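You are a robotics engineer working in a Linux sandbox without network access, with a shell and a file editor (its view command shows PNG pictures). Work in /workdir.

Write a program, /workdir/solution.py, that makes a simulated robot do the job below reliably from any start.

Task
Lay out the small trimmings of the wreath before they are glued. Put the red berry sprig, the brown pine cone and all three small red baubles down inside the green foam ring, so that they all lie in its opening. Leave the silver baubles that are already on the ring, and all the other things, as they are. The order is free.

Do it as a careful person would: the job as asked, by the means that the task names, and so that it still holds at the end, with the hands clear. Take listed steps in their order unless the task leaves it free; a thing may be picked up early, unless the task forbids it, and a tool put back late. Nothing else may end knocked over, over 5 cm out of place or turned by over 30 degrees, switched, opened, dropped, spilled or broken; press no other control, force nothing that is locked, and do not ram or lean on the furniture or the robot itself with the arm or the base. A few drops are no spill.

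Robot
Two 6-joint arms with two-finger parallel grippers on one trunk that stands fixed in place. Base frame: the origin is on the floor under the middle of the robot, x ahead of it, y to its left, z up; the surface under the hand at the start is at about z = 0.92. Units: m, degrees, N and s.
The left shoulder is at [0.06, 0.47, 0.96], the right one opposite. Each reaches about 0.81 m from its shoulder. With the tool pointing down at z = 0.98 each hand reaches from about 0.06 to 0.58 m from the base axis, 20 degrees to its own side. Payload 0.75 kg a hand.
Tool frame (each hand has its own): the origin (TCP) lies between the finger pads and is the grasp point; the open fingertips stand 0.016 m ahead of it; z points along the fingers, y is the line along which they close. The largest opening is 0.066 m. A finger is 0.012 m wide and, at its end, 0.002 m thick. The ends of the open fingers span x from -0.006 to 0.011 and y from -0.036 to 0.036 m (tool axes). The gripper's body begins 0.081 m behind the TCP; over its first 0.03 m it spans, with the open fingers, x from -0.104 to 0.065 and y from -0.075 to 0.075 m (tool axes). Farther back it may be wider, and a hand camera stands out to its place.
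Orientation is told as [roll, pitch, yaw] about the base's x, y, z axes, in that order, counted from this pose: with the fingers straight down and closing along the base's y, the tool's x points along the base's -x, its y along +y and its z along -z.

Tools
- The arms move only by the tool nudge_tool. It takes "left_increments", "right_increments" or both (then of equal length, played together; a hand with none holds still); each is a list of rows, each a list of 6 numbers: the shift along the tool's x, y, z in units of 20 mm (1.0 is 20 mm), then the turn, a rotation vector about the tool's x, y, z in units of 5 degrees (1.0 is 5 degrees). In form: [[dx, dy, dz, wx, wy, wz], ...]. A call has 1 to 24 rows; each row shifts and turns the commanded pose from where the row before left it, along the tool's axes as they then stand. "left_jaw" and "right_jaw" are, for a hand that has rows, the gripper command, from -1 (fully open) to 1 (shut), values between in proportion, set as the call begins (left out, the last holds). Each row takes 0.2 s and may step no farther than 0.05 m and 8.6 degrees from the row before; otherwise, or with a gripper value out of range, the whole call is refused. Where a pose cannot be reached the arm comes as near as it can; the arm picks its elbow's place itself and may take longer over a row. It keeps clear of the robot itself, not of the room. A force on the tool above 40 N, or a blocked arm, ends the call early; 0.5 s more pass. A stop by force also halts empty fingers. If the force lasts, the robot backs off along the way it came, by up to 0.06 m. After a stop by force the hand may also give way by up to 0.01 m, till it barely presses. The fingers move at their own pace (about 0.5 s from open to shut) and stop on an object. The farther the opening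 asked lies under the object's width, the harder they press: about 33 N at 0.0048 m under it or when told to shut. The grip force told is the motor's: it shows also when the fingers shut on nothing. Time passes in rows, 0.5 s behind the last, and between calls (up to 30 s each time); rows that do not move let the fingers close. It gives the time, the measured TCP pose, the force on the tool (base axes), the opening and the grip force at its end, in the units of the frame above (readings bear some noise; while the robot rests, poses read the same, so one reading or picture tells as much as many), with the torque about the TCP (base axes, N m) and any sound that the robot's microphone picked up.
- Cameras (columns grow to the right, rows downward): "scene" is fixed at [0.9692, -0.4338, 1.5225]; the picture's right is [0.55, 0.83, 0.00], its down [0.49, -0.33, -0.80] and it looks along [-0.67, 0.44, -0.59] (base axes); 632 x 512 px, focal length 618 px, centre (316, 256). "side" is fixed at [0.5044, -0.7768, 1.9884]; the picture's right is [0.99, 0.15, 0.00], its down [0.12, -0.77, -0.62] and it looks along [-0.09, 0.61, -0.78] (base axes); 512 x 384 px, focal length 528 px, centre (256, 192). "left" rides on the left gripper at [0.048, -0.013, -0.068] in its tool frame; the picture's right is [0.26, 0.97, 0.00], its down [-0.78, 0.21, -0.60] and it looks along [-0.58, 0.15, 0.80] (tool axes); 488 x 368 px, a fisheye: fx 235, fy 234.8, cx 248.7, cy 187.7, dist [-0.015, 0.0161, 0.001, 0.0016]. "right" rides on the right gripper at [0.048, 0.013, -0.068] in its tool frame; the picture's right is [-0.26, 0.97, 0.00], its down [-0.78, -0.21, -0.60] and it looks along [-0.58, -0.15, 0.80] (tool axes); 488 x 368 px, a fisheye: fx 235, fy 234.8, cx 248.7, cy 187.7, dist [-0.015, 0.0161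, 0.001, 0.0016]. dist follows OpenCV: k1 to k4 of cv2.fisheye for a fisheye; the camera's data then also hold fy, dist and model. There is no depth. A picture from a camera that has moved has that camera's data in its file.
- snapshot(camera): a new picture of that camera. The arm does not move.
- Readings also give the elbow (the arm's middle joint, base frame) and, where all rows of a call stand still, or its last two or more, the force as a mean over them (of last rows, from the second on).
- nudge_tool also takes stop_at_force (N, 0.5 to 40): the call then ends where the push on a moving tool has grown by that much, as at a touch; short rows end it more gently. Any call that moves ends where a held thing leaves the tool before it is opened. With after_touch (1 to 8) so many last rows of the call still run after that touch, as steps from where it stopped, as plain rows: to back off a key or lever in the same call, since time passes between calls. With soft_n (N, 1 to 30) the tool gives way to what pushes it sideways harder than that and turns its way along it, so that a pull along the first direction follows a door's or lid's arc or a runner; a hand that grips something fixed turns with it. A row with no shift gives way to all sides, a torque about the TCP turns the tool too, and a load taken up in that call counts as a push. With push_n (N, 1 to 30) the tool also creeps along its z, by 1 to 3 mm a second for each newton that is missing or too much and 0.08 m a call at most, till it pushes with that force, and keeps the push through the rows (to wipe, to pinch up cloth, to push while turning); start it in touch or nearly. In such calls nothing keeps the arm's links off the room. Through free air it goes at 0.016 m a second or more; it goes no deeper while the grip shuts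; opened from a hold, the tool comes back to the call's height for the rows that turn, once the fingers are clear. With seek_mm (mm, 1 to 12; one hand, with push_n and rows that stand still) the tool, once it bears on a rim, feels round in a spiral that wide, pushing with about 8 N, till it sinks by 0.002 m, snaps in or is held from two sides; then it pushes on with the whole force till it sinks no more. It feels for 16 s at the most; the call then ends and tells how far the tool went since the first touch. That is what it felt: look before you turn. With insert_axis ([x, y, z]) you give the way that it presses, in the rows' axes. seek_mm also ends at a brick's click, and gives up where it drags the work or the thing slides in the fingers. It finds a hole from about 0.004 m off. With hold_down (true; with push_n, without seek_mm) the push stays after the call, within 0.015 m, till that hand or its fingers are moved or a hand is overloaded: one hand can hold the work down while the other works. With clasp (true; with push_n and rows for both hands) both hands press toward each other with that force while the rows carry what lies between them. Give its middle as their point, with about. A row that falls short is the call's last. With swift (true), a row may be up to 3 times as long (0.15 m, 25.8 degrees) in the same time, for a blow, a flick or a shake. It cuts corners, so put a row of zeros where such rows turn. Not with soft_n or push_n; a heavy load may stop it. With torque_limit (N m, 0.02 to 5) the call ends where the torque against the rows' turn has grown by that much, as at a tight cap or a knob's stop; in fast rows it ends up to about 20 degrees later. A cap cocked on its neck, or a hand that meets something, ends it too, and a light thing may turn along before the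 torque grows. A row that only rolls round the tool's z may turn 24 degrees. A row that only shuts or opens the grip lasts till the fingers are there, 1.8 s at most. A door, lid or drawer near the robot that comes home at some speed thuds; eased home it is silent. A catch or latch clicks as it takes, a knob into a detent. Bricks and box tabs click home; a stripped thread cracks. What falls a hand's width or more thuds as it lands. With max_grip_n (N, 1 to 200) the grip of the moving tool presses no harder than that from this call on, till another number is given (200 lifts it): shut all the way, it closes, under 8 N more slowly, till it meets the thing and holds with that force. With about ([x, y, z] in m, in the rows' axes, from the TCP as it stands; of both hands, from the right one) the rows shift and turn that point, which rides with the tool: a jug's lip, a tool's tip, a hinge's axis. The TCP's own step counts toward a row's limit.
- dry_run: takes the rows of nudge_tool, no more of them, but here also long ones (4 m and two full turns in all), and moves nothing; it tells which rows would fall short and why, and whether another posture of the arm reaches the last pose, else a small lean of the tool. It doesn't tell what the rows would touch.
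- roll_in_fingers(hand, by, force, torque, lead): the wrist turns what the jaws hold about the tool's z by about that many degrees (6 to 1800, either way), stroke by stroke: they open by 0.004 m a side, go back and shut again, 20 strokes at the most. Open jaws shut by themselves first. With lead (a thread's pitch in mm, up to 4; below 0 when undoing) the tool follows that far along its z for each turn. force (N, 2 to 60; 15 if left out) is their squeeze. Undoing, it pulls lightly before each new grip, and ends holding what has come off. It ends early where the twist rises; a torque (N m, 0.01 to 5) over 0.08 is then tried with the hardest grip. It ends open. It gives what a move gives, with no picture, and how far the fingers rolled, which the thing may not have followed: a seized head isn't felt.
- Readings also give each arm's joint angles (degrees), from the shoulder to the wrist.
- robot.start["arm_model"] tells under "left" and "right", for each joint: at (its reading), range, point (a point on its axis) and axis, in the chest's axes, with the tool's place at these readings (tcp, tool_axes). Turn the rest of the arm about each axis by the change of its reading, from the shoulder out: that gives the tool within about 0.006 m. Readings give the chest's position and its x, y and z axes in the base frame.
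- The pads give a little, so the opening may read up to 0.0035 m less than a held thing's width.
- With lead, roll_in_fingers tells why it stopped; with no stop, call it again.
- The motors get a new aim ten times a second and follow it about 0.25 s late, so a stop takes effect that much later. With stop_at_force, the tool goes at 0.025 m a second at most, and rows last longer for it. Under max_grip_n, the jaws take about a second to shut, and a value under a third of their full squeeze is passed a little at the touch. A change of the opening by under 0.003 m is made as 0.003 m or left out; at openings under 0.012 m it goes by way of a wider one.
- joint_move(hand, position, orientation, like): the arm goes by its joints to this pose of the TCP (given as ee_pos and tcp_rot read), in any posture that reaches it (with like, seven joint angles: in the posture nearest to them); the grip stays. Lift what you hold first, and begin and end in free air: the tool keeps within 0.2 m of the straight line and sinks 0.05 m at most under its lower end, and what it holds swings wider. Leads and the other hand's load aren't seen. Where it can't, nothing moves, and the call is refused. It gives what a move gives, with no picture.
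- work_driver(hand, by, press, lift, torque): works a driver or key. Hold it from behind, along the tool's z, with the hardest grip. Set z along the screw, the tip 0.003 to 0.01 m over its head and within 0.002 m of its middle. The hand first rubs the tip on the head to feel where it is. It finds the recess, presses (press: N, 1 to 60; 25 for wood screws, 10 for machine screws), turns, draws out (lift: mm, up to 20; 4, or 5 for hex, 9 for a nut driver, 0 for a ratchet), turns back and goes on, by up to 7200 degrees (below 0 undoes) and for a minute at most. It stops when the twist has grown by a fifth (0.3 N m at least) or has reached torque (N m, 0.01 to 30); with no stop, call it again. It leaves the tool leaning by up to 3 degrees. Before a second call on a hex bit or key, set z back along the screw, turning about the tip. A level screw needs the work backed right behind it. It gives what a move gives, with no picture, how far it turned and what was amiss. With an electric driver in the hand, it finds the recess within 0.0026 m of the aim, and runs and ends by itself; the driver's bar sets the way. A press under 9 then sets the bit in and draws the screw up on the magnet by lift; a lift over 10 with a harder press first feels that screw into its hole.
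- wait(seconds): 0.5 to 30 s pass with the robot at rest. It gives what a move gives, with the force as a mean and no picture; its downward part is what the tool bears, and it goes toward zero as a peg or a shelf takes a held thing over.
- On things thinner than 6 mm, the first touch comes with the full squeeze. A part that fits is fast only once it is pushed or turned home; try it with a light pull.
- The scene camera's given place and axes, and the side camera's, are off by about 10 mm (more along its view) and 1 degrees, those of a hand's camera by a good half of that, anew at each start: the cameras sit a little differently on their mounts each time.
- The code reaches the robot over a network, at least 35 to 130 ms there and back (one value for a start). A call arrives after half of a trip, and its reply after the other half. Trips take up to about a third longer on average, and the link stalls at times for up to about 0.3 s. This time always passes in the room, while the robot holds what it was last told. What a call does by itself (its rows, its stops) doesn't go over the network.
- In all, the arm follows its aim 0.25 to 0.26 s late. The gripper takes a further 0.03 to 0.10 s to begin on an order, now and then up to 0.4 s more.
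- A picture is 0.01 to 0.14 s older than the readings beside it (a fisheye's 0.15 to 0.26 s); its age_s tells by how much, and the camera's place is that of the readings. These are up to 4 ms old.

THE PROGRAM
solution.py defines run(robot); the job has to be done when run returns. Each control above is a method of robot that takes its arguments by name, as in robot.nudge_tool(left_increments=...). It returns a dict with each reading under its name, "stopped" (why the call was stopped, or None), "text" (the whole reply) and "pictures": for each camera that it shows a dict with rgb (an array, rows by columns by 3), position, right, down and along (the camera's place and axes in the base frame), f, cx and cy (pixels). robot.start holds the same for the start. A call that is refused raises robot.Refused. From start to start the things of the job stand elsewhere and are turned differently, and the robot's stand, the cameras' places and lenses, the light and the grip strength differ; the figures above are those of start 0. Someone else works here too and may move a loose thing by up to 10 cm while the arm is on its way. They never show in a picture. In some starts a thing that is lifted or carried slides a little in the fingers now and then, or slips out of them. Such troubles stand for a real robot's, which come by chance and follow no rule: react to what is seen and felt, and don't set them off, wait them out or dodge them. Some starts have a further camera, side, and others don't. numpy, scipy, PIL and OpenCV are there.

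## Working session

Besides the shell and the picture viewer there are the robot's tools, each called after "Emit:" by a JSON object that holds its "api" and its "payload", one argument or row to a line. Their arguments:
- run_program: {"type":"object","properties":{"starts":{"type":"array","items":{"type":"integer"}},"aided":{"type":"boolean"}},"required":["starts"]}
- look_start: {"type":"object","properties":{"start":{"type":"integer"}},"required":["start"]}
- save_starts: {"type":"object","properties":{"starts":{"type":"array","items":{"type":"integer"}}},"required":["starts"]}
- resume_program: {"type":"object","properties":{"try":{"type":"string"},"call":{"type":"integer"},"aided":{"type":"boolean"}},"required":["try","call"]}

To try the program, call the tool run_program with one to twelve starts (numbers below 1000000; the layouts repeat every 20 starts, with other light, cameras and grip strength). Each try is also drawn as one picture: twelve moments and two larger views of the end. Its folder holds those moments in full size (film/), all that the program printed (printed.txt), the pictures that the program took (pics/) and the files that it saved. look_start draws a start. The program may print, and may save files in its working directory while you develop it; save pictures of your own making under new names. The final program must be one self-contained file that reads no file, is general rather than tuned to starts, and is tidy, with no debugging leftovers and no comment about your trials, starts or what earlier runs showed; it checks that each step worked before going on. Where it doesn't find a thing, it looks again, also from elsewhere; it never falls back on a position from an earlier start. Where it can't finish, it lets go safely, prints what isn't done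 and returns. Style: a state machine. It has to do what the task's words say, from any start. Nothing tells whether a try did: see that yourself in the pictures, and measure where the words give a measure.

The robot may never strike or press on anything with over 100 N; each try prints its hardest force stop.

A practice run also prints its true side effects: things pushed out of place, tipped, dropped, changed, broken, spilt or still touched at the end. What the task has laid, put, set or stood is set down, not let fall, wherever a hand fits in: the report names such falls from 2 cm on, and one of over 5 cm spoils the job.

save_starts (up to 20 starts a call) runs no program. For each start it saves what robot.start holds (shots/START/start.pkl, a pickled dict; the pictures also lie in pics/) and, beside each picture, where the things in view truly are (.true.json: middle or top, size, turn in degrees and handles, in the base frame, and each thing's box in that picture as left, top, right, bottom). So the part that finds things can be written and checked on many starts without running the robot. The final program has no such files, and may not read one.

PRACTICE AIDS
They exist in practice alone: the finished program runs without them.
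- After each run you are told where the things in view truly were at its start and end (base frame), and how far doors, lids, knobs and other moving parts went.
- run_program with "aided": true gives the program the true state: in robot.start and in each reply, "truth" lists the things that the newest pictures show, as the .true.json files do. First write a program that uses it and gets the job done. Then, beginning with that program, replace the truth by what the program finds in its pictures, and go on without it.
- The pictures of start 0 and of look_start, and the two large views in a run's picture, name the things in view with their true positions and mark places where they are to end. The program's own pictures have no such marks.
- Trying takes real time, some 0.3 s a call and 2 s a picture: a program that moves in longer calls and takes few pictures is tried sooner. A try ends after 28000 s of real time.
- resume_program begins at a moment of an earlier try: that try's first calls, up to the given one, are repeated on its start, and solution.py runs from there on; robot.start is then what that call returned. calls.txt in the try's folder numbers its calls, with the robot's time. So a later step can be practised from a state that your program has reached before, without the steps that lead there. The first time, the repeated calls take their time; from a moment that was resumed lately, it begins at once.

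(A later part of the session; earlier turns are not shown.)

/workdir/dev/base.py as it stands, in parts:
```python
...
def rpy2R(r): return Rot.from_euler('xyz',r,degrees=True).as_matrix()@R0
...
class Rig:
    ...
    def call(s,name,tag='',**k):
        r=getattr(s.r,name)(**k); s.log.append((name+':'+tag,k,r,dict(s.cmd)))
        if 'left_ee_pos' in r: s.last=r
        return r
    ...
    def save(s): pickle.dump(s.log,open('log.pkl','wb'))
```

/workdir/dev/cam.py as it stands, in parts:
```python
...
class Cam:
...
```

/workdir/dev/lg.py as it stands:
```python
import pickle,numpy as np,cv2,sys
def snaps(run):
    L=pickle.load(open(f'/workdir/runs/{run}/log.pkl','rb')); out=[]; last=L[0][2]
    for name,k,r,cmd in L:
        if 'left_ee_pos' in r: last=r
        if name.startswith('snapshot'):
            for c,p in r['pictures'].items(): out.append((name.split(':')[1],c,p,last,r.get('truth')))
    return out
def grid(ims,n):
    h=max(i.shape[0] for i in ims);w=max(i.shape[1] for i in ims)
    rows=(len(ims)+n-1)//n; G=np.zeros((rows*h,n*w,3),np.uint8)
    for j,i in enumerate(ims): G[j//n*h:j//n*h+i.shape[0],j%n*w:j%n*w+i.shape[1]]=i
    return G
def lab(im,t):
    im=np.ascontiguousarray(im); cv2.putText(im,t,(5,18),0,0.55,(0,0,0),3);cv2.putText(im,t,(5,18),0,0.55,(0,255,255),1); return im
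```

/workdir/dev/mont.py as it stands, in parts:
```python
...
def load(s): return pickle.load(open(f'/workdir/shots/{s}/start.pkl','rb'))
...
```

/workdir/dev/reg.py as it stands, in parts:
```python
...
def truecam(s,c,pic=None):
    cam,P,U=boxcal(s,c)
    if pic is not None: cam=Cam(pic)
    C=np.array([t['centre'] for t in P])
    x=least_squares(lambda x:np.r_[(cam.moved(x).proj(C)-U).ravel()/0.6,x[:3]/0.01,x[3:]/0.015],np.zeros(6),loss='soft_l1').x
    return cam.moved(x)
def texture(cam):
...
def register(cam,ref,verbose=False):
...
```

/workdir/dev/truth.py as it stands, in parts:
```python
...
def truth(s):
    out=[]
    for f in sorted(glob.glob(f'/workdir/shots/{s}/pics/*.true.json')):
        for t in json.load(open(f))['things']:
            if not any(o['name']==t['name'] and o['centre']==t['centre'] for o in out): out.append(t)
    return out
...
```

View /workdir/dev/a.png

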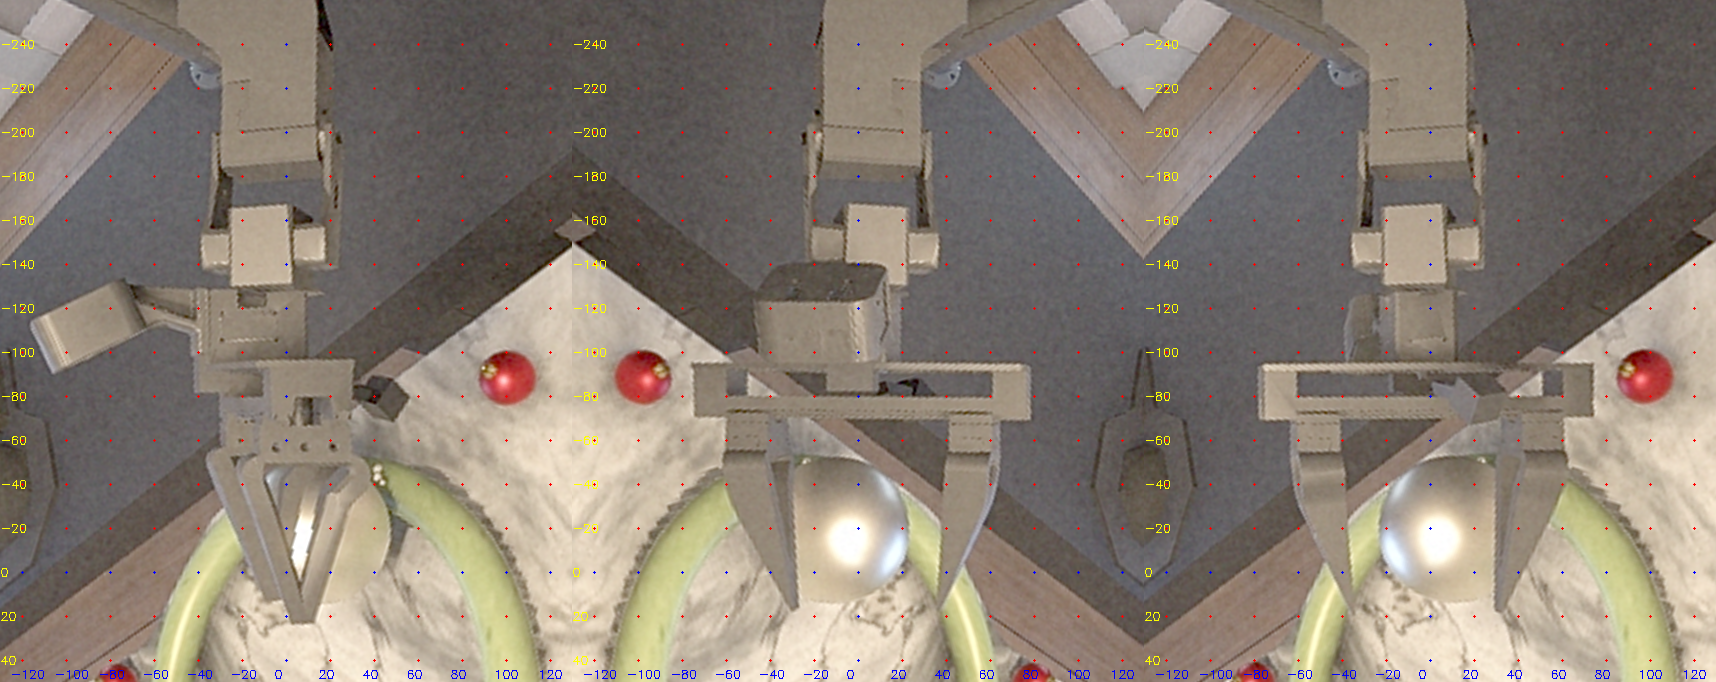

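```bash
cd /workdir/dev; cat > feas.py <<'E'
import numpy as np,cv2
from scipy.spatial.transform import Rotation as Rot
from lg import grid,lab
R0=np.diag([-1.,1,-1])
def boxpts(lo,hi,st=0.016):
    ax=[np.linspace(a,b,max(2,int(np.ceil((b-a)/st))+1)) for a,b in zip(lo,hi)]
    P=np.stack(np.meshgrid(*ax),-1).reshape(-1,3)
    return P[(np.isclose(P,lo)|np.isclose(P,hi)).any(1)]
def hand(w):
    P=[]
    for z in np.linspace(0.016,-0.048,7):
        t=(0.016-z)/0.064
        for x in (-1,0,1):
            for y in (0,0.002+0.025*t):
                for s in(-1,1): P.append([0.0025+x*(0.006+0.022*t),s*(w/2+y),z])
    return np.vstack([P,boxpts([-.017,-.076,-.096],[.022,.076,-.072],.02),boxpts([-.104,-.022,-.13],[-.06,.022,-.088],.025),boxpts([.03,-.022,-.09],[.055,.022,-.068],.025),boxpts([-.035,-.03,-.22],[.03,.03,-.1],.035)])
def att(th,ph,ps):
    return Rot.from_euler('ZYZ',np.stack(np.broadcast_arrays(ps,-th,ph),-1).reshape(-1,3),degrees=True).as_matrix()@R0
SP=np.array([[-.089,-.073,.985,.048],[.097,.116,1.0,.048],[.15,-.135,.96,.04]])
def clear(P):
    d=np.hypot(np.hypot(P[...,0],P[...,1])-.161,P[...,2]-.936)-.016
    for s in SP: d=np.minimum(d,np.linalg.norm(P-s[:3],axis=-1)-s[3])
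    return d.min(-1)
H=hand(0.05)
ims=[]
for ring,sh in (((.447,.158),-1),((.447,.108),-1),((.497,.058),-1),((.547,-.042),-1),((.547,-.042),1),((.447,-.042),1),((.497,.058),1),((.447,-.042),-1)):
    S=np.array([.06-ring[0],.47*sh-ring[1],.96]); az=np.degrees(np.arctan2(-S[1],-S[0]))
    th,ph,ps=np.meshgrid(np.arange(0,56,5),np.arange(-60,61,15),az+np.arange(-45,46,15))
    R=att(th,ph,ps); th=th.ravel(); HP=np.einsum('nij,pj->npi',R,H)
    low=HP[...,2].min(1); z=np.maximum(0.9375,0.922-low)
    g=np.arange(-.12,.121,.015); M=np.full((len(g),len(g)),-99.); TH=M.copy()
    for i,x in enumerate(g):
        for j,y in enumerate(g):
            if np.hypot(x,y)>.115: continue
            p=np.stack([x+0*z,y+0*z,z],-1)
            ok=(np.linalg.norm(p+[0,0,.03]-.2*R[:,:,2]-S,axis=1)<.59)&(z<.944)
            if not ok.any(): continue
            c=clear(HP[ok]+p[ok,None]); k=np.argmax(np.minimum(c,.03)-th[ok]*1e-4); M[i,j]=c[k]*1000;TH[i,j]=th[ok][k]
    im=np.zeros((476,476,3),np.uint8)
    for i in range(len(g)):
        for j in range(len(g)):
            if M[i,j]>-99:
                col=(0,110,0) if M[i,j]>=20 else (0,100,100) if M[i,j]>=10 else (0,0,110)
                im[i*28:i*28+27,j*28:j*28+27]=col
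                cv2.putText(im,'%d'%M[i,j],(j*28+2,i*28+11),0,.35,(255,255,255));cv2.putText(im,'%d'%TH[i,j],(j*28+2,i*28+24),0,.35,(255,255,0))
    ims.append(lab(im,str((ring,sh))))
cv2.imwrite('a.png',grid(ims,4))
E
time python3 feas.py
```

```text
real	0m4.272s
user	0m4.027s
sys	0m0.227s
```

View /workdir/dev/a.png

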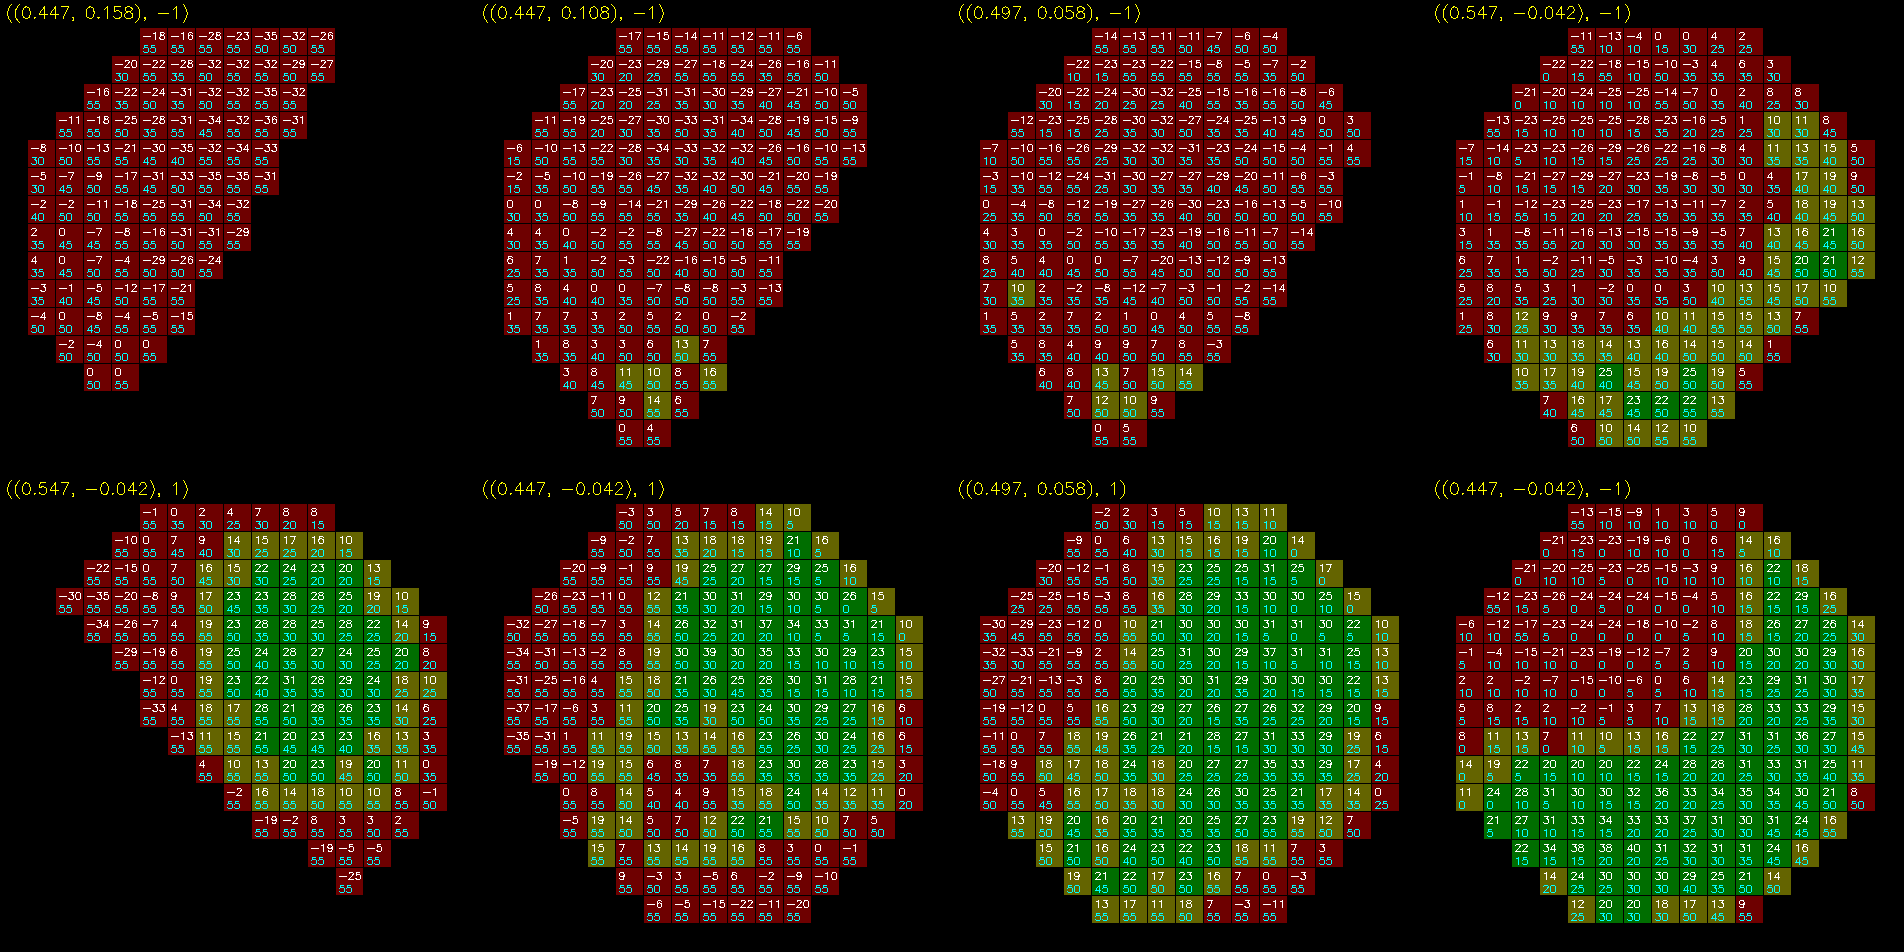

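```bash
cd /workdir
cat >> dev/base.py <<'E'
def att(th,ph,ps): return Rot.from_euler('ZYZ',[ps,-th,ph],degrees=True).as_matrix()@R0
def glide(g,h,p,R=None,speed=0.02,turn=6,still=2,tag='',**k):
    p0,Ra=g.cmd[h]; R=Ra if R is None else R; p=np.array(p,float)
    rv=Rot.from_matrix(Ra.T@R).as_rotvec()
    n=int(max(3,np.ceil(1.5*np.linalg.norm(p-p0)/speed),np.ceil(1.5*np.degrees(np.linalg.norm(rv))/turn)))
    t=np.linspace(0,1,n+1); ds=np.diff(t*t*(3-2*t)); rows=[];Rc=Ra
    for d in ds:
        rows.append([float(x) for x in list(Rc.T@(p-p0)*d/0.02)+list(np.degrees(rv)*d/5)]); Rc=Rc@Rot.from_rotvec(rv*d).as_matrix()
    rows+=[[0.]*6]*still
    g.cmd[h]=(p,R)
    if 'jaw' in k: k[h+'_jaw']=k.pop('jaw')
    for i in range(0,len(rows),24):
        r=g.call('nudge_tool',tag,**{h+'_increments':rows[i:i+24]},**k)
        if r['stopped']: print(tag,r['stopped']); break
    return r
def lookpose(h,tgt,z,dyaw=0):
    S=np.array([.06,.47 if h=='left' else -.47,.96]); d=np.array(tgt[:2])-S[:2]; az=np.degrees(np.arctan2(d[1],d[0])); u=d/np.linalg.norm(d)
    for th in range(0,50,2):
        R=att(th,dyaw,az); back=(z+0.07-0.92)*np.tan(np.radians(th+12))-0.048
        p=np.r_[np.array(tgt[:2])-u*back,z]
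        if np.linalg.norm(p-.2*R[:,2]-S)<.575: return p,R
E
cat dev/base.py > solution.py; cat >> solution.py <<'E'
def run(robot):
    g=Rig(robot)
    try: main(g,robot)
    finally: g.save()
def main(g,robot):
    T=robot.start['truth']
    ring=np.array([t for t in T if 'ring' in t['name']][0]['centre'])
    def S(c,tag): g.call('snapshot',tag,camera=c)
    home={h:([0.22,y,1.17],att(0,0,0)) for h,y in(('left',.40),('right',-.40))}
    for h in home: glide(g,h,*home[h],speed=.04)
    S('scene','parked')
    for h,sg in(('left',1),('right',-1)):
        for tgt,z,dy in ((ring+[-.04,sg*.27,0],1.15,0),(ring+[0.05,sg*.2,0],1.13,20*sg),(ring,1.17,0)):
            glide(g,h,*lookpose(h,tgt,z,dy),speed=.04); S(h,'survey')
        p,R=lookpose(h,ring,1.17); az=np.degrees(np.arctan2(ring[1]-sg*.47,ring[0]-.06))
        tp=ring+([-.04,.04,0] if sg>0 else [.06,-.06,0])
        for th,ph in((30,0),(40,-30*sg)):
            R=att(th,ph,az)
            for z in (1.10,1.05,1.04,1.06,1.10):
                glide(g,h,np.r_[tp[:2]-(z-1.0)*.5*np.array([np.cos(np.radians(az)),np.sin(np.radians(az))]),z],R,speed=.015); S(h,'ring%g'%z)
        glide(g,h,*home[h],speed=.04)
    h='right'; p=ring+[-.115,-.30,0]
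    for ps in(0,60,-45):
        glide(g,h,[p[0],p[1],1.08],att(0,0,ps),speed=.04);S(h,'yaw%d'%ps)
    glide(g,h,[p[0],p[1],1.08],att(0,0,0),speed=.04)
    for z in (1.0,.97,.955,.945,.938,.932,.926,.920,.926,.94,.96,1.0):
        r=glide(g,h,[p[0],p[1],z],speed=.008);S(h,'touch%g'%z)
    glide(g,h,*home[h],speed=.04)
E
```

```text
(no output)
```

Emit:
{"api": "run_program", "payload": {
  "starts": [7,13,14,8],
  "aided": true
}}

```text
start 7: the program ran to its end; ended at 121 s after 91 calls; force stops 0; side effects: none; picture: runs/005_start7/film.png
truly, at the start (base frame, m): berry pick middle [0.441, 0.326, 0.932], turned 90.0 degrees; foam wreath ring middle [0.497, 0.058, 0.936], turned 90.0 degrees; wired pine cone middle [0.476, -0.18, 0.942], turned -37.0 degrees; small matt bauble middle [0.37, -0.16, 0.941], turned 90.0 degrees; small matt bauble middle [0.4, 0.26, 0.941], turned 90.0 degrees; small matt bauble middle [0.643, -0.222, 0.941], turned -40.0 degrees; large matt bauble middle [0.408, -0.021, 0.982], turned -6.0 degrees; large matt bauble middle [0.596, 0.177, 0.995], turned 51.0 degrees; large matt bauble middle [0.441, -0.401, 0.978], turned 90.0 degrees; hot glue stick middle [0.592, 0.282, 0.923], turned -85.0 degrees; hot glue stick middle [0.579, 0.324, 0.923], turned -92.0 degrees; hot glue stick middle [0.616, 0.268, 0.923], turned -84.0 degrees; hooked medium shiny bauble middle [0.644, -0.066, 0.958], turned -168.0 degrees; medium matt bauble middle [0.55, -0.402, 0.97], turned 74.0 degrees
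truly, at the end (base frame, m): berry pick middle [0.441, 0.326, 0.932], turned 90.0 degrees; foam wreath ring middle [0.497, 0.058, 0.936], turned 90.0 degrees; wired pine cone middle [0.476, -0.18, 0.942], turned -37.0 degrees; small matt bauble middle [0.37, -0.16, 0.941], turned 90.0 degrees; small matt bauble middle [0.4, 0.26, 0.941], turned 90.0 degrees; small matt bauble middle [0.643, -0.222, 0.941], turned -40.0 degrees; large matt bauble middle [0.441, -0.401, 0.978], turned 90.0 degrees; large shiny bauble middle [0.441, -0.51, 0.978], turned -155.0 degrees; large glitter bauble middle [0.441, -0.618, 0.978], turned -41.0 degrees; divided bauble box middle [0.495, -0.51, 0.945], turned 90.0 degrees; medium matt bauble middle [0.55, -0.402, 0.97], turned 74.0 degrees; medium shiny gold bauble middle [0.55, -0.51, 0.97], turned -172.0 degrees; hot glue stick middle [0.579, 0.324, 0.923], turned -92.0 degrees
truly, parts that move: bauble hook turns from -118 (shut) to 118 (open) degrees: 82.1 at the start, 82.1 to 118 on the way, 118 at the end; bauble hook turns from -118 (shut) to 118 (open) degrees: 118 at the start, 118 to 118 on the way, 118 at the end; bauble hook turns from -118 (shut) to 118 (open) degrees: 118 at the start, 118 to 118 on the way, 118 at the end; bauble hook turns from -118 (shut) to 118 (open) degrees: 82.1 at the start, 82.1 to 82.1 on the way, 82.1 at the end

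start 13: the program ran to its end; ended at 123 s after 91 calls; force stops 0; side effects: none; picture: runs/005_start13/film.png
truly, at the start (base frame, m): berry pick middle [0.391, 0.376, 0.932], turned 90.0 degrees; foam wreath ring middle [0.447, 0.108, 0.936], turned 90.0 degrees; wired pine cone middle [0.416, -0.144, 0.942], turned 41.0 degrees; small matt bauble middle [0.32, -0.11, 0.941], turned 90.0 degrees; small matt bauble middle [0.444, 0.381, 0.941], turned 174.0 degrees; small matt bauble middle [0.56, -0.185, 0.941], turned 3.0 degrees; large matt bauble middle [0.358, 0.029, 0.982], turned -6.0 degrees; large matt bauble middle [0.546, 0.227, 0.995], turned 51.0 degrees; large matt bauble middle [0.391, -0.351, 0.978], turned 90.0 degrees; hooked medium shiny bauble middle [0.594, -0.016, 0.958], turned -168.0 degrees; hot glue stick middle [0.542, 0.332, 0.923], turned -85.0 degrees; hot glue stick middle [0.566, 0.318, 0.923], turned -84.0 degrees; hot glue stick middle [0.529, 0.374, 0.923], turned -92.0 degrees; medium matt bauble middle [0.5, -0.352, 0.97], turned 74.0 degrees; large shiny bauble middle [0.391, -0.46, 0.978], turned -155.0 degrees
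truly, at the end (base frame, m): berry pick middle [0.391, 0.376, 0.932], turned 90.0 degrees; foam wreath ring middle [0.447, 0.108, 0.936], turned 90.0 degrees; wired pine cone middle [0.416, -0.144, 0.942], turned 41.0 degrees; small matt bauble middle [0.32, -0.11, 0.941], turned 90.0 degrees; small matt bauble middle [0.444, 0.381, 0.941], turned 174.0 degrees; small matt bauble middle [0.56, -0.185, 0.941], turned 3.0 degrees; large shiny bauble middle [0.391, -0.46, 0.978], turned -155.0 degrees; large matt bauble middle [0.391, -0.351, 0.978], turned 90.0 degrees; large glitter bauble middle [0.391, -0.568, 0.978], turned -41.0 degrees; divided bauble box middle [0.445, -0.46, 0.945], turned 90.0 degrees; medium shiny gold bauble middle [0.5, -0.46, 0.97], turned -172.0 degrees; medium matt bauble middle [0.5, -0.352, 0.97], turned 74.0 degrees; hot glue stick middle [0.529, 0.374, 0.923], turned -92.0 degrees; large matt bauble middle [0.546, 0.227, 0.995], turned 51.0 degrees; hot glue stick middle [0.542, 0.332, 0.923], turned -85.0 degrees; medium glitter bauble middle [0.5, -0.569, 0.97], turned -57.0 degrees
truly, parts that move: bauble hook turns from -118 (shut) to 118 (open) degrees: 82.1 at the start, 82.1 to 118 on the way, 82.1 at the end; bauble hook turns from -118 (shut) to 118 (open) degrees: 118 at the start, 118 to 118 on the way, 118 at the end; bauble hook turns from -118 (shut) to 118 (open) degrees: 118 at the start, 118 to 118 on the way, 118 at the end

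start 14: the program ran to its end; ended at 123 s after 90 calls; force stops 0; side effects: none; picture: runs/005_start14/film.png
truly, at the start (base frame, m): berry pick middle [0.491, 0.226, 0.932], turned 90.0 degrees; foam wreath ring middle [0.547, -0.042, 0.936], turned 90.0 degrees; wired pine cone middle [0.632, -0.296, 0.942], turned -155.0 degrees; small matt bauble middle [0.42, -0.26, 0.941], turned 90.0 degrees; small matt bauble middle [0.45, 0.16, 0.941], turned 90.0 degrees; small matt bauble middle [0.582, -0.387, 0.941], turned -103.0 degrees; large matt bauble middle [0.458, -0.121, 0.982], turned -6.0 degrees; large matt bauble middle [0.646, 0.078, 0.995], turned 51.0 degrees; large matt bauble middle [0.491, -0.501, 0.978], turned 90.0 degrees; hooked medium shiny bauble middle [0.694, -0.166, 0.958], turned -168.0 degrees; hot glue stick middle [0.642, 0.182, 0.923], turned -85.0 degrees; hot glue stick middle [0.629, 0.224, 0.923], turned -92.0 degrees
truly, at the end (base frame, m): berry pick middle [0.491, 0.226, 0.932], turned 90.0 degrees; foam wreath ring middle [0.547, -0.042, 0.936], turned 90.0 degrees; wired pine cone middle [0.632, -0.296, 0.942], turned -155.0 degrees; small matt bauble middle [0.42, -0.26, 0.941], turned 90.0 degrees; small matt bauble middle [0.45, 0.16, 0.941], turned 90.0 degrees; small matt bauble middle [0.582, -0.387, 0.941], turned -103.0 degrees; large matt bauble middle [0.491, -0.501, 0.978], turned 90.0 degrees; large shiny bauble middle [0.491, -0.61, 0.978], turned -155.0 degrees; large matt bauble middle [0.458, -0.121, 0.982], turned -6.0 degrees; medium matt bauble middle [0.6, -0.501, 0.97], turned 74.0 degrees; divided bauble box middle [0.545, -0.61, 0.945], turned 90.0 degrees
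truly, parts that move: bauble hook turns from -118 (shut) to 118 (open) degrees: 118 at the start, 118 to 118 on the way, 118 at the end; bauble hook turns from -118 (shut) to 118 (open) degrees: 118 at the start, 118 to 118 on the way, 118 at the end; bauble hook turns from -118 (shut) to 118 (open) degrees: 82.1 at the start, 82.1 to 82.1 on the way, 82.1 at the end; bauble hook turns from -118 (shut) to 118 (open) degrees: 82.1 at the start, 82.1 to 118 on the way, 118 at the end; bauble hook turns from -118 (shut) to 118 (open) degrees: 118 at the start, 118 to 118 on the way, 118 at the end

start 8: the program ran to its end; ended at 117 s after 91 calls; force stops 1, the hardest at 45 N; side effects: none; picture: runs/005_start8/film.png
truly, at the start (base frame, m): berry pick middle [0.391, 0.226, 0.932], turned 90.0 degrees; foam wreath ring middle [0.447, -0.042, 0.936], turned 90.0 degrees; wired pine cone middle [0.454, -0.294, 0.942], turned -161.0 degrees; small matt bauble middle [0.32, -0.26, 0.941], turned 90.0 degrees; small matt bauble middle [0.35, 0.16, 0.941], turned 90.0 degrees; small matt bauble middle [0.552, -0.272, 0.941], turned -88.0 degrees; large matt bauble middle [0.358, -0.121, 0.982], turned -6.0 degrees; hooked medium shiny bauble middle [0.594, -0.166, 0.958], turned -168.0 degrees; large matt bauble middle [0.391, -0.501, 0.978], turned 90.0 degrees; large matt bauble middle [0.546, 0.077, 0.995], turned 51.0 degrees; hot glue stick middle [0.529, 0.224, 0.923], turned -92.0 degrees; medium matt bauble middle [0.5, -0.502, 0.97], turned 74.0 degrees; hot glue stick middle [0.542, 0.182, 0.923], turned -85.0 degrees
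truly, at the end (base frame, m): berry pick middle [0.391, 0.226, 0.932], turned 90.0 degrees; foam wreath ring middle [0.447, -0.042, 0.936], turned 90.0 degrees; wired pine cone middle [0.454, -0.294, 0.942], turned -161.0 degrees; small matt bauble middle [0.32, -0.26, 0.941], turned 90.0 degrees; small matt bauble middle [0.35, 0.16, 0.941], turned 90.0 degrees; small matt bauble middle [0.552, -0.272, 0.941], turned -88.0 degrees; large matt bauble middle [0.391, -0.501, 0.978], turned 90.0 degrees; large shiny bauble middle [0.391, -0.61, 0.978], turned -155.0 degrees; medium matt bauble middle [0.5, -0.502, 0.97], turned 74.0 degrees; large matt bauble middle [0.358, -0.121, 0.982], turned -6.0 degrees; divided bauble box middle [0.445, -0.61, 0.945], turned 90.0 degrees; medium shiny gold bauble middle [0.5, -0.61, 0.97], turned -172.0 degrees; large glitter bauble middle [0.391, -0.718, 0.978], turned -41.0 degrees; hot glue stick middle [0.529, 0.224, 0.923], turned -92.0 degrees
truly, parts that move: bauble hook turns from -118 (shut) to 118 (open) degrees: 118 at the start, 118 to 118 on the way, 118 at the end; bauble hook turns from -118 (shut) to 118 (open) degrees: 118 at the start, 118 to 118 on the way, 118 at the end; bauble hook turns from -118 (shut) to 118 (open) degrees: 82.1 at the start, 82.1 to 82.1 on the way, 82.1 at the end; bauble hook turns from -118 (shut) to 118 (open) degrees: 82.1 at the start, 82.1 to 118 on the way, 118 at the end
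 stopped in row 4 (right hand): the force on the tool passed its limit at 45 N (the readings are from after the stop); the commanded pose is now the measured one
```

```bash
cd /workdir/dev; cat > errs.py <<'E'
from reg import *; from base import rpy2R
D={}
for s in (7,13,14,8):
    run=f'005_start{s}'; L=pickle.load(open(f'/workdir/runs/{run}/log.pkl','rb'))
    ref=texture(truecam(s,'scene')); last=None; rec=[]
    for name,k,r,cmd in L:
        if 'left_ee_pos' in r: last=r
        if r['stopped']: print('STOP',s,name,cmd['right'][0],r['right_ee_pos'],r['right_ft_force'],r['right_tcp_rot'])
        if name.startswith('snapshot'):
            c=k['camera']; t=name.split(':')[1]
            if c not in('left','right'): continue
            cam=Cam(r['pictures'][c]); x,n,N=register(cam,ref)
            if x is None: print(t,'fail',N); continue
            tcp=np.array(last[c+'_ee_pos']); tt=cam.p+x[:3]+Rot.from_rotvec(x[3:]).apply(tcp-cam.p)
            rec.append(dict(h=c,t=t,x=x,n=n,N=N,cam=cam.p,tcp=tcp,R=rpy2R(last[c+'_tcp_rot']),q=last[c+'_joint angles'],F=last[c+'_ft_force'],cmd=cmd[c]))
            if s in(8,) or (s==13 and c=='right'): print(s,c[0],'%-10s'%t,n,N,'rot',np.degrees(x[3:]).round(1),'true-read',((tt-tcp)*1000).round(1),'read-cmd',((tcp-cmd[c][0])*1000).round(1),'z %.4f'%tt[2],last[c+'_ft_force'])
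    D[s]=rec
pickle.dump(D,open('errs.pkl','wb'))
E
python3 errs.py
```

```text
13 r survey     126 167 rot [4.5 2.6 2.2] true-read [-5.5 -7.8  3.9] read-cmd [-1.2 -3.4  3.2] z 1.1571 [-15.4, -14.3, -16.4]
13 r survey     164 192 rot [4.1 2.1 1.9] true-read [-5.6 -6.5  3. ] read-cmd [-2.9 -1.9  3.2] z 1.1362 [-16.4, -14.0, -13.6]
13 r survey     140 186 rot [3.4 2.9 1.9] true-read [-4.9 -8.5  3.4] read-cmd [  3.1   0.4 -11.9] z 1.1615 [3.1, 3.1, -2.4]
13 r ring1.1    181 216 rot [3.5 2.2 2.5] true-read [-1.2 -9.3  4.5] read-cmd [-30.5 -13.4  16.4] z 1.1209 [-9.9, -10.3, -5.0]
13 r ring1.05   154 182 rot [3.7 2.4 1.9] true-read [-0.4 -9.8  4.4] read-cmd [-28.2 -15.6  19.8] z 1.0742 [-5.6, -6.9, 0.0]
13 r ring1.04   136 162 rot [3.7 2.4 1.7] true-read [-0.6 -9.4  4.2] read-cmd [-28.8 -15.   15.4] z 1.0596 [-17.1, -20.1, -8.3]
13 r ring1.06   134 155 rot [3.8 2.4 1.7] true-read [-0.7 -9.5  4.1] read-cmd [-26.6 -10.6  -5. ] z 1.0591 [-5.2, -4.6, -10.0]
13 r ring1.1    178 210 rot [3.6 2.3 2.3] true-read [-1.  -9.3  4.9] read-cmd [-26.   -9.5  -7.4] z 1.0975 [10.2, 12.6, 1.7]
13 r ring1.1    124 148 rot [3.7 2.6 1.1] true-read [  2.1 -10.4   4.9] read-cmd [-25.9  -9.5  -4.1] z 1.1008 [11.6, 14.3, 5.5]
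13 r ring1.05   117 131 rot [3.6 2.6 0.7] true-read [  3.3 -11.    5.1] read-cmd [-27.8 -16.4  19.8] z 1.0749 [0.5, -1.3, 5.4]
13 r ring1.04   103 121 rot [3.6 2.6 0.5] true-read [  3.5 -11.    5.2] read-cmd [-28.1 -16.1  16.4] z 1.0616 [-9.2, -11.5, -2.3]
13 r ring1.06   97 109 rot [3.7 2.7 0.5] true-read [  3.2 -10.9   4.7] read-cmd [-26.6 -11.3  -7.2] z 1.0575 [-0.3, -0.2, -7.0]
13 r ring1.1    121 144 rot [3.7 2.6 1. ] true-read [  2.2 -10.8   4.9] read-cmd [-25.1  -8.5 -10.5] z 1.0944 [2.1, 4.0, -6.9]
13 r yaw0       205 236 rot [4.1 2.8 0.9] true-read [-10.1  -2.9   3.4] read-cmd [-29.8 -16.5  18.9] z 1.1023 [-9.1, -10.4, -7.0]
13 r yaw60      116 148 rot [4.2 3.1 0.8] true-read [-8.9 -4.7  4. ] read-cmd [-29.5 -15.6  19.5] z 1.1035 [-4.6, -4.4, -1.4]
13 r yaw-45     112 131 rot [3.5 2.6 0.9] true-read [-10.2  -0.1   3.3] read-cmd [-28.7 -14.5  19.3] z 1.1026 [-3.0, -5.4, -4.0]
13 r touch1     105 124 rot [ 3.9  2.7 -0.4] true-read [-10.5  -1.5   2.9] read-cmd [-28.6 -15.   21. ] z 1.0239 [4.1, 2.5, 6.4]
13 r touch0.97  114 125 rot [ 3.8  2.6 -0.7] true-read [-10.   -1.4   2.5] read-cmd [-27.5 -14.1  23.6] z 0.9961 [1.3, 1.2, 7.1]
13 r touch0.955 106 112 rot [ 3.7  2.5 -0.9] true-read [-9.5 -1.7  2.3] read-cmd [-28.1 -14.6  23.3] z 0.9806 [2.0, 0.3, 6.8]
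13 r touch0.945 93 96 rot [ 3.8  2.5 -1.1] true-read [-9.8 -1.7  2.6] read-cmd [-28.1 -14.6  23.6] z 0.9712 [1.7, 1.4, 6.3]
13 r touch0.938 81 86 rot [ 3.8  2.5 -1.1] true-read [-9.9 -1.7  2.6] read-cmd [-28.3 -13.6  23.8] z 0.9644 [1.4, 0.9, 6.5]
13 r touch0.932 66 75 rot [ 3.8  2.5 -1.2] true-read [-9.6 -2.   2.4] read-cmd [-28.4 -13.5  23.5] z 0.9579 [1.9, 1.3, 6.5]
13 r touch0.926 57 63 rot [ 3.8  2.4 -1.3] true-read [-9.4 -2.1  2.6] read-cmd [-28.3 -13.8  23.5] z 0.9521 [1.1, 1.6, 6.5]
13 r touch0.92  48 51 rot [ 3.9  2.5 -1.4] true-read [-9.  -2.3  2.7] read-cmd [-28.4 -13.6  23.6] z 0.9463 [1.3, 1.5, 6.5]
13 r touch0.926 49 52 rot [ 3.9  2.6 -1.5] true-read [-9.3 -2.2  2.5] read-cmd [-30.  -15.3  17.3] z 0.9458 [-5.1, -7.0, -3.6]
13 r touch0.94  59 66 rot [ 3.8  2.5 -1.3] true-read [-9.7 -1.9  2.5] read-cmd [-29.9 -15.1  11.3] z 0.9538 [-4.1, -4.6, -7.2]
13 r touch0.96  90 96 rot [ 3.9  2.6 -1. ] true-read [-9.6 -2.   2.7] read-cmd [-30.2 -14.9   6.8] z 0.9695 [0.3, 0.6, -9.8]
13 r touch1     125 140 rot [ 4.   2.8 -0.5] true-read [-10.2  -1.4   2.9] read-cmd [-29.1 -13.4   6.9] z 1.0098 [0.2, 0.3, -8.7]
8 l survey     101 143 rot [ 0.4 -1.5  1. ] true-read [-5.1 -1.6  2.7] read-cmd [0.3 0.6 0.5] z 1.1532 [-15.6, 10.9, -13.9]
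8 l survey     151 178 rot [ 0.5 -1.5  1.2] true-read [-5.7 -3.3  2.9] read-cmd [-1.5  1.  -0.3] z 1.1326 [-15.7, 10.0, -11.1]
8 l survey     64 90 rot [-0.6 -1.2  1.1] true-read [-6.3  0.7  1.9] read-cmd [  4.2  -4.2 -19.9] z 1.1520 [6.0, -6.7, 0.7]
8 l ring1.1    162 190 rot [-0.7 -1.   0.7] true-read [-5.8 -0.7  1.5] read-cmd [0.  0.4 0.6] z 1.1021 [1.5, -1.0, 6.2]
8 l ring1.05   113 129 rot [-0.8 -1.2  0.6] true-read [-6.7 -0.8  2. ] read-cmd [-0.   0.8  0.5] z 1.0525 [1.8, -2.9, 6.4]
8 l ring1.04   56 74 rot [-0.8 -1.1  0.5] true-read [-7.1 -0.7  1.7] read-cmd [0.2 0.8 0.5] z 1.0422 [0.3, -0.3, 6.2]
8 l ring1.06   111 126 rot [-0.8 -1.3  0.6] true-read [-7.  -0.9  1.4] read-cmd [  2.1  -1.9 -22.5] z 1.0389 [1.2, -1.4, -6.9]
8 l ring1.1    140 154 rot [-0.7 -1.1  0.6] true-read [-6.1 -0.2  1.3] read-cmd [  3.2  -3.3 -24.3] z 1.0770 [5.1, -5.4, -4.6]
8 l ring1.1    123 134 rot [-1.  -0.9  0.4] true-read [-6.6  0.1  0.9] read-cmd [  2.1  -4.3 -20.1] z 1.0808 [9.8, -14.6, 3.8]
8 l ring1.05   81 87 rot [-1.  -1.2  0.6] true-read [-7.8 -0.9  0.1] read-cmd [-0.9 -0.6  0.5] z 1.0506 [0.3, -0.6, 5.9]
8 l ring1.04   96 103 rot [-1.  -1.1  0.5] true-read [-7.9 -0.8  0.6] read-cmd [-0.1 -0.5  0.3] z 1.0409 [1.2, -1.1, 6.6]
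8 l ring1.06   101 111 rot [-1.  -1.2  0.6] true-read [-7.9 -0.9  0.5] read-cmd [  2.2  -3.  -23.7] z 1.0368 [8.7, -10.7, -2.1]
8 l ring1.1    101 120 rot [-1.  -1.   0.5] true-read [-7.3  0.3  1. ] read-cmd [  2.4  -2.3 -25. ] z 1.0760 [1.0, -1.7, -7.4]
8 r survey     128 152 rot [ 0.7 -0.5 -3.6] true-read [-5.2 -1.2 -0.2] read-cmd [-0.9 -3.3  3.2] z 1.1530 [-12.7, -5.5, -10.9]
8 r survey     208 235 rot [ 1.1 -0.3 -3.6] true-read [-5.9 -0.9 -1.8] read-cmd [-2.1 -2.9  2.3] z 1.1305 [-15.7, -9.0, -10.7]
8 r survey     200 245 rot [ 1.8  0.6 -3.4] true-read [-4.1 -2.1 -0.7] read-cmd [  1.9   1.5 -10. ] z 1.1593 [-0.8, -1.1, -6.3]
8 r ring1.1    169 215 rot [ 2.3  0.9 -3.7] true-read [-3.8 -3.  -0.3] read-cmd [-2.2 -1.2  6.5] z 1.1062 [-1.4, 0.5, 4.1]
8 r ring1.05   109 137 rot [ 2.2  1.  -3.8] true-read [-3.7 -3.2 -0.2] read-cmd [ 1.7 -2.8  6.9] z 1.0567 [0.9, -0.6, 5.2]
8 r ring1.04   114 136 rot [ 2.2  0.9 -3.9] true-read [-3.8 -3.5  0. ] read-cmd [ 1.2 -2.1  6.8] z 1.0468 [1.4, 0.3, 5.0]
8 r ring1.06   72 88 rot [ 1.8  1.2 -3.8] true-read [-2.7 -2.2  0.3] read-cmd [  2.5   1.7 -16.6] z 1.0437 [8.2, 5.9, -2.0]
8 r ring1.1    132 166 rot [ 2.   1.  -3.8] true-read [-3.7 -2.6  0.2] read-cmd [  1.6   2.7 -18.9] z 1.0813 [2.0, 2.8, -7.3]
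8 r ring1.1    131 150 rot [ 2.7  1.2 -3.7] true-read [-1.5 -3.7  0.9] read-cmd [  2.4   2.7 -13.4] z 1.0875 [12.2, 10.6, 3.4]
8 r ring1.05   119 133 rot [ 2.6  1.3 -3.7] true-read [-1.  -4.   1.1] read-cmd [-0.  -2.4  7. ] z 1.0581 [-0.5, -1.5, 5.1]
8 r ring1.04   118 127 rot [ 2.6  1.3 -3.7] true-read [-1.1 -4.2  0.9] read-cmd [ 0.  -1.7  6.9] z 1.0478 [-0.3, -1.2, 4.7]
8 r ring1.06   128 142 rot [ 2.6  1.3 -3.7] true-read [-0.7 -4.1  0.4] read-cmd [  1.3   2.  -18. ] z 1.0424 [4.5, 2.9, -7.0]
8 r ring1.1    153 172 rot [ 2.6  1.3 -3.7] true-read [-1.3 -3.8  0.8] read-cmd [  1.9   2.1 -19.2] z 1.0816 [1.4, 1.9, -8.1]
8 r yaw0       82 99 rot [ 0.8 -0.8 -3.9] true-read [-8.7  0.4 -2.1] read-cmd [-3.3 -3.1  0.4] z 1.0783 [-9.7, -5.6, -4.8]
8 r yaw60      161 196 rot [ 1.  -0.7 -3.9] true-read [-4.5 -1.6 -1.2] read-cmd [-1.7 -0.9  1.5] z 1.0803 [-6.1, -2.7, -4.4]
8 r yaw-45     97 108 rot [ 0.7 -0.7 -3.7] true-read [-8.4  3.6 -2.7] read-cmd [-0.5 -1.9  1.8] z 1.0791 [-3.4, -3.7, -1.3]
8 r touch1     119 135 rot [ 0.8 -0.7 -4.1] true-read [-8.   0.3 -2.2] read-cmd [-0.3 -1.5  4.3] z 1.0021 [1.6, -0.2, 7.0]
8 r touch0.97  75 88 rot [ 0.8 -0.7 -4.3] true-read [-8.1  0.2 -2. ] read-cmd [ 0.8 -0.6  5.1] z 0.9731 [-0.4, 0.2, 5.7]
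8 r touch0.955 76 90 rot [ 0.8 -0.6 -4.3] true-read [-7.5 -0.1 -1.8] read-cmd [ 2.1 -0.   4.4] z 0.9576 [0.4, 0.2, 7.2]
8 r touch0.945 56 66 rot [ 0.8 -0.7 -4.3] true-read [-7.9 -0.4 -2.2] read-cmd [ 0.8 -0.4  4.1] z 0.9469 [0.0, -0.1, 7.2]
8 r touch0.938 52 57 rot [ 0.8 -0.6 -4.3] true-read [-7.8 -0.3 -2.3] read-cmd [ 1.2 -0.1  4.9] z 0.9406 [0.1, 0.1, 6.5]
8 r touch0.932 48 53 rot [ 0.8 -0.7 -4.3] true-read [-8.  -0.1 -1.9] read-cmd [ 1.4 -0.4  5.6] z 0.9357 [-1.1, -2.3, 8.4]
8 r touch0.926 44 50 rot [ 0.8 -0.7 -4.3] true-read [-8.5 -0.  -1.7] read-cmd [ 1.8 -0.6 11.5] z 0.9358 [1.0, -1.1, 29.2]
STOP 8 nudge_tool: [ 0.332 -0.342  0.92 ] [0.3338, -0.3426, 0.9377] [0.2, 1.6, 5.7] [0.9, -1.1, -1.0]
8 r touch0.92  46 54 rot [ 0.9 -0.6 -4.3] true-read [-7.9 -0.3 -1.9] read-cmd [ 1.8 -0.6 17.7] z 0.9358 [0.2, 1.6, 5.7]
8 r touch0.926 45 54 rot [ 0.8 -0.6 -4.4] true-read [-7.9 -0.2 -2.1] read-cmd [-0.2 -1.3 12.6] z 0.9365 [-2.4, -1.1, -6.9]
8 r touch0.94  55 62 rot [ 0.8 -0.7 -4.3] true-read [-8.  -0.2 -2.1] read-cmd [ 0.1 -1.3 10. ] z 0.9479 [2.7, 0.9, -9.4]
8 r touch0.96  87 98 rot [ 0.8 -0.6 -4.2] true-read [-8.1  0.1 -2.1] read-cmd [-0.1 -1.1 10. ] z 0.9679 [3.4, 1.2, -7.0]
8 r touch1     130 145 rot [ 0.8 -0.7 -4.1] true-read [-8.   0.2 -2.3] read-cmd [ 0.1 -1.3  9.3] z 1.0070 [2.0, 1.1, -6.6]
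```

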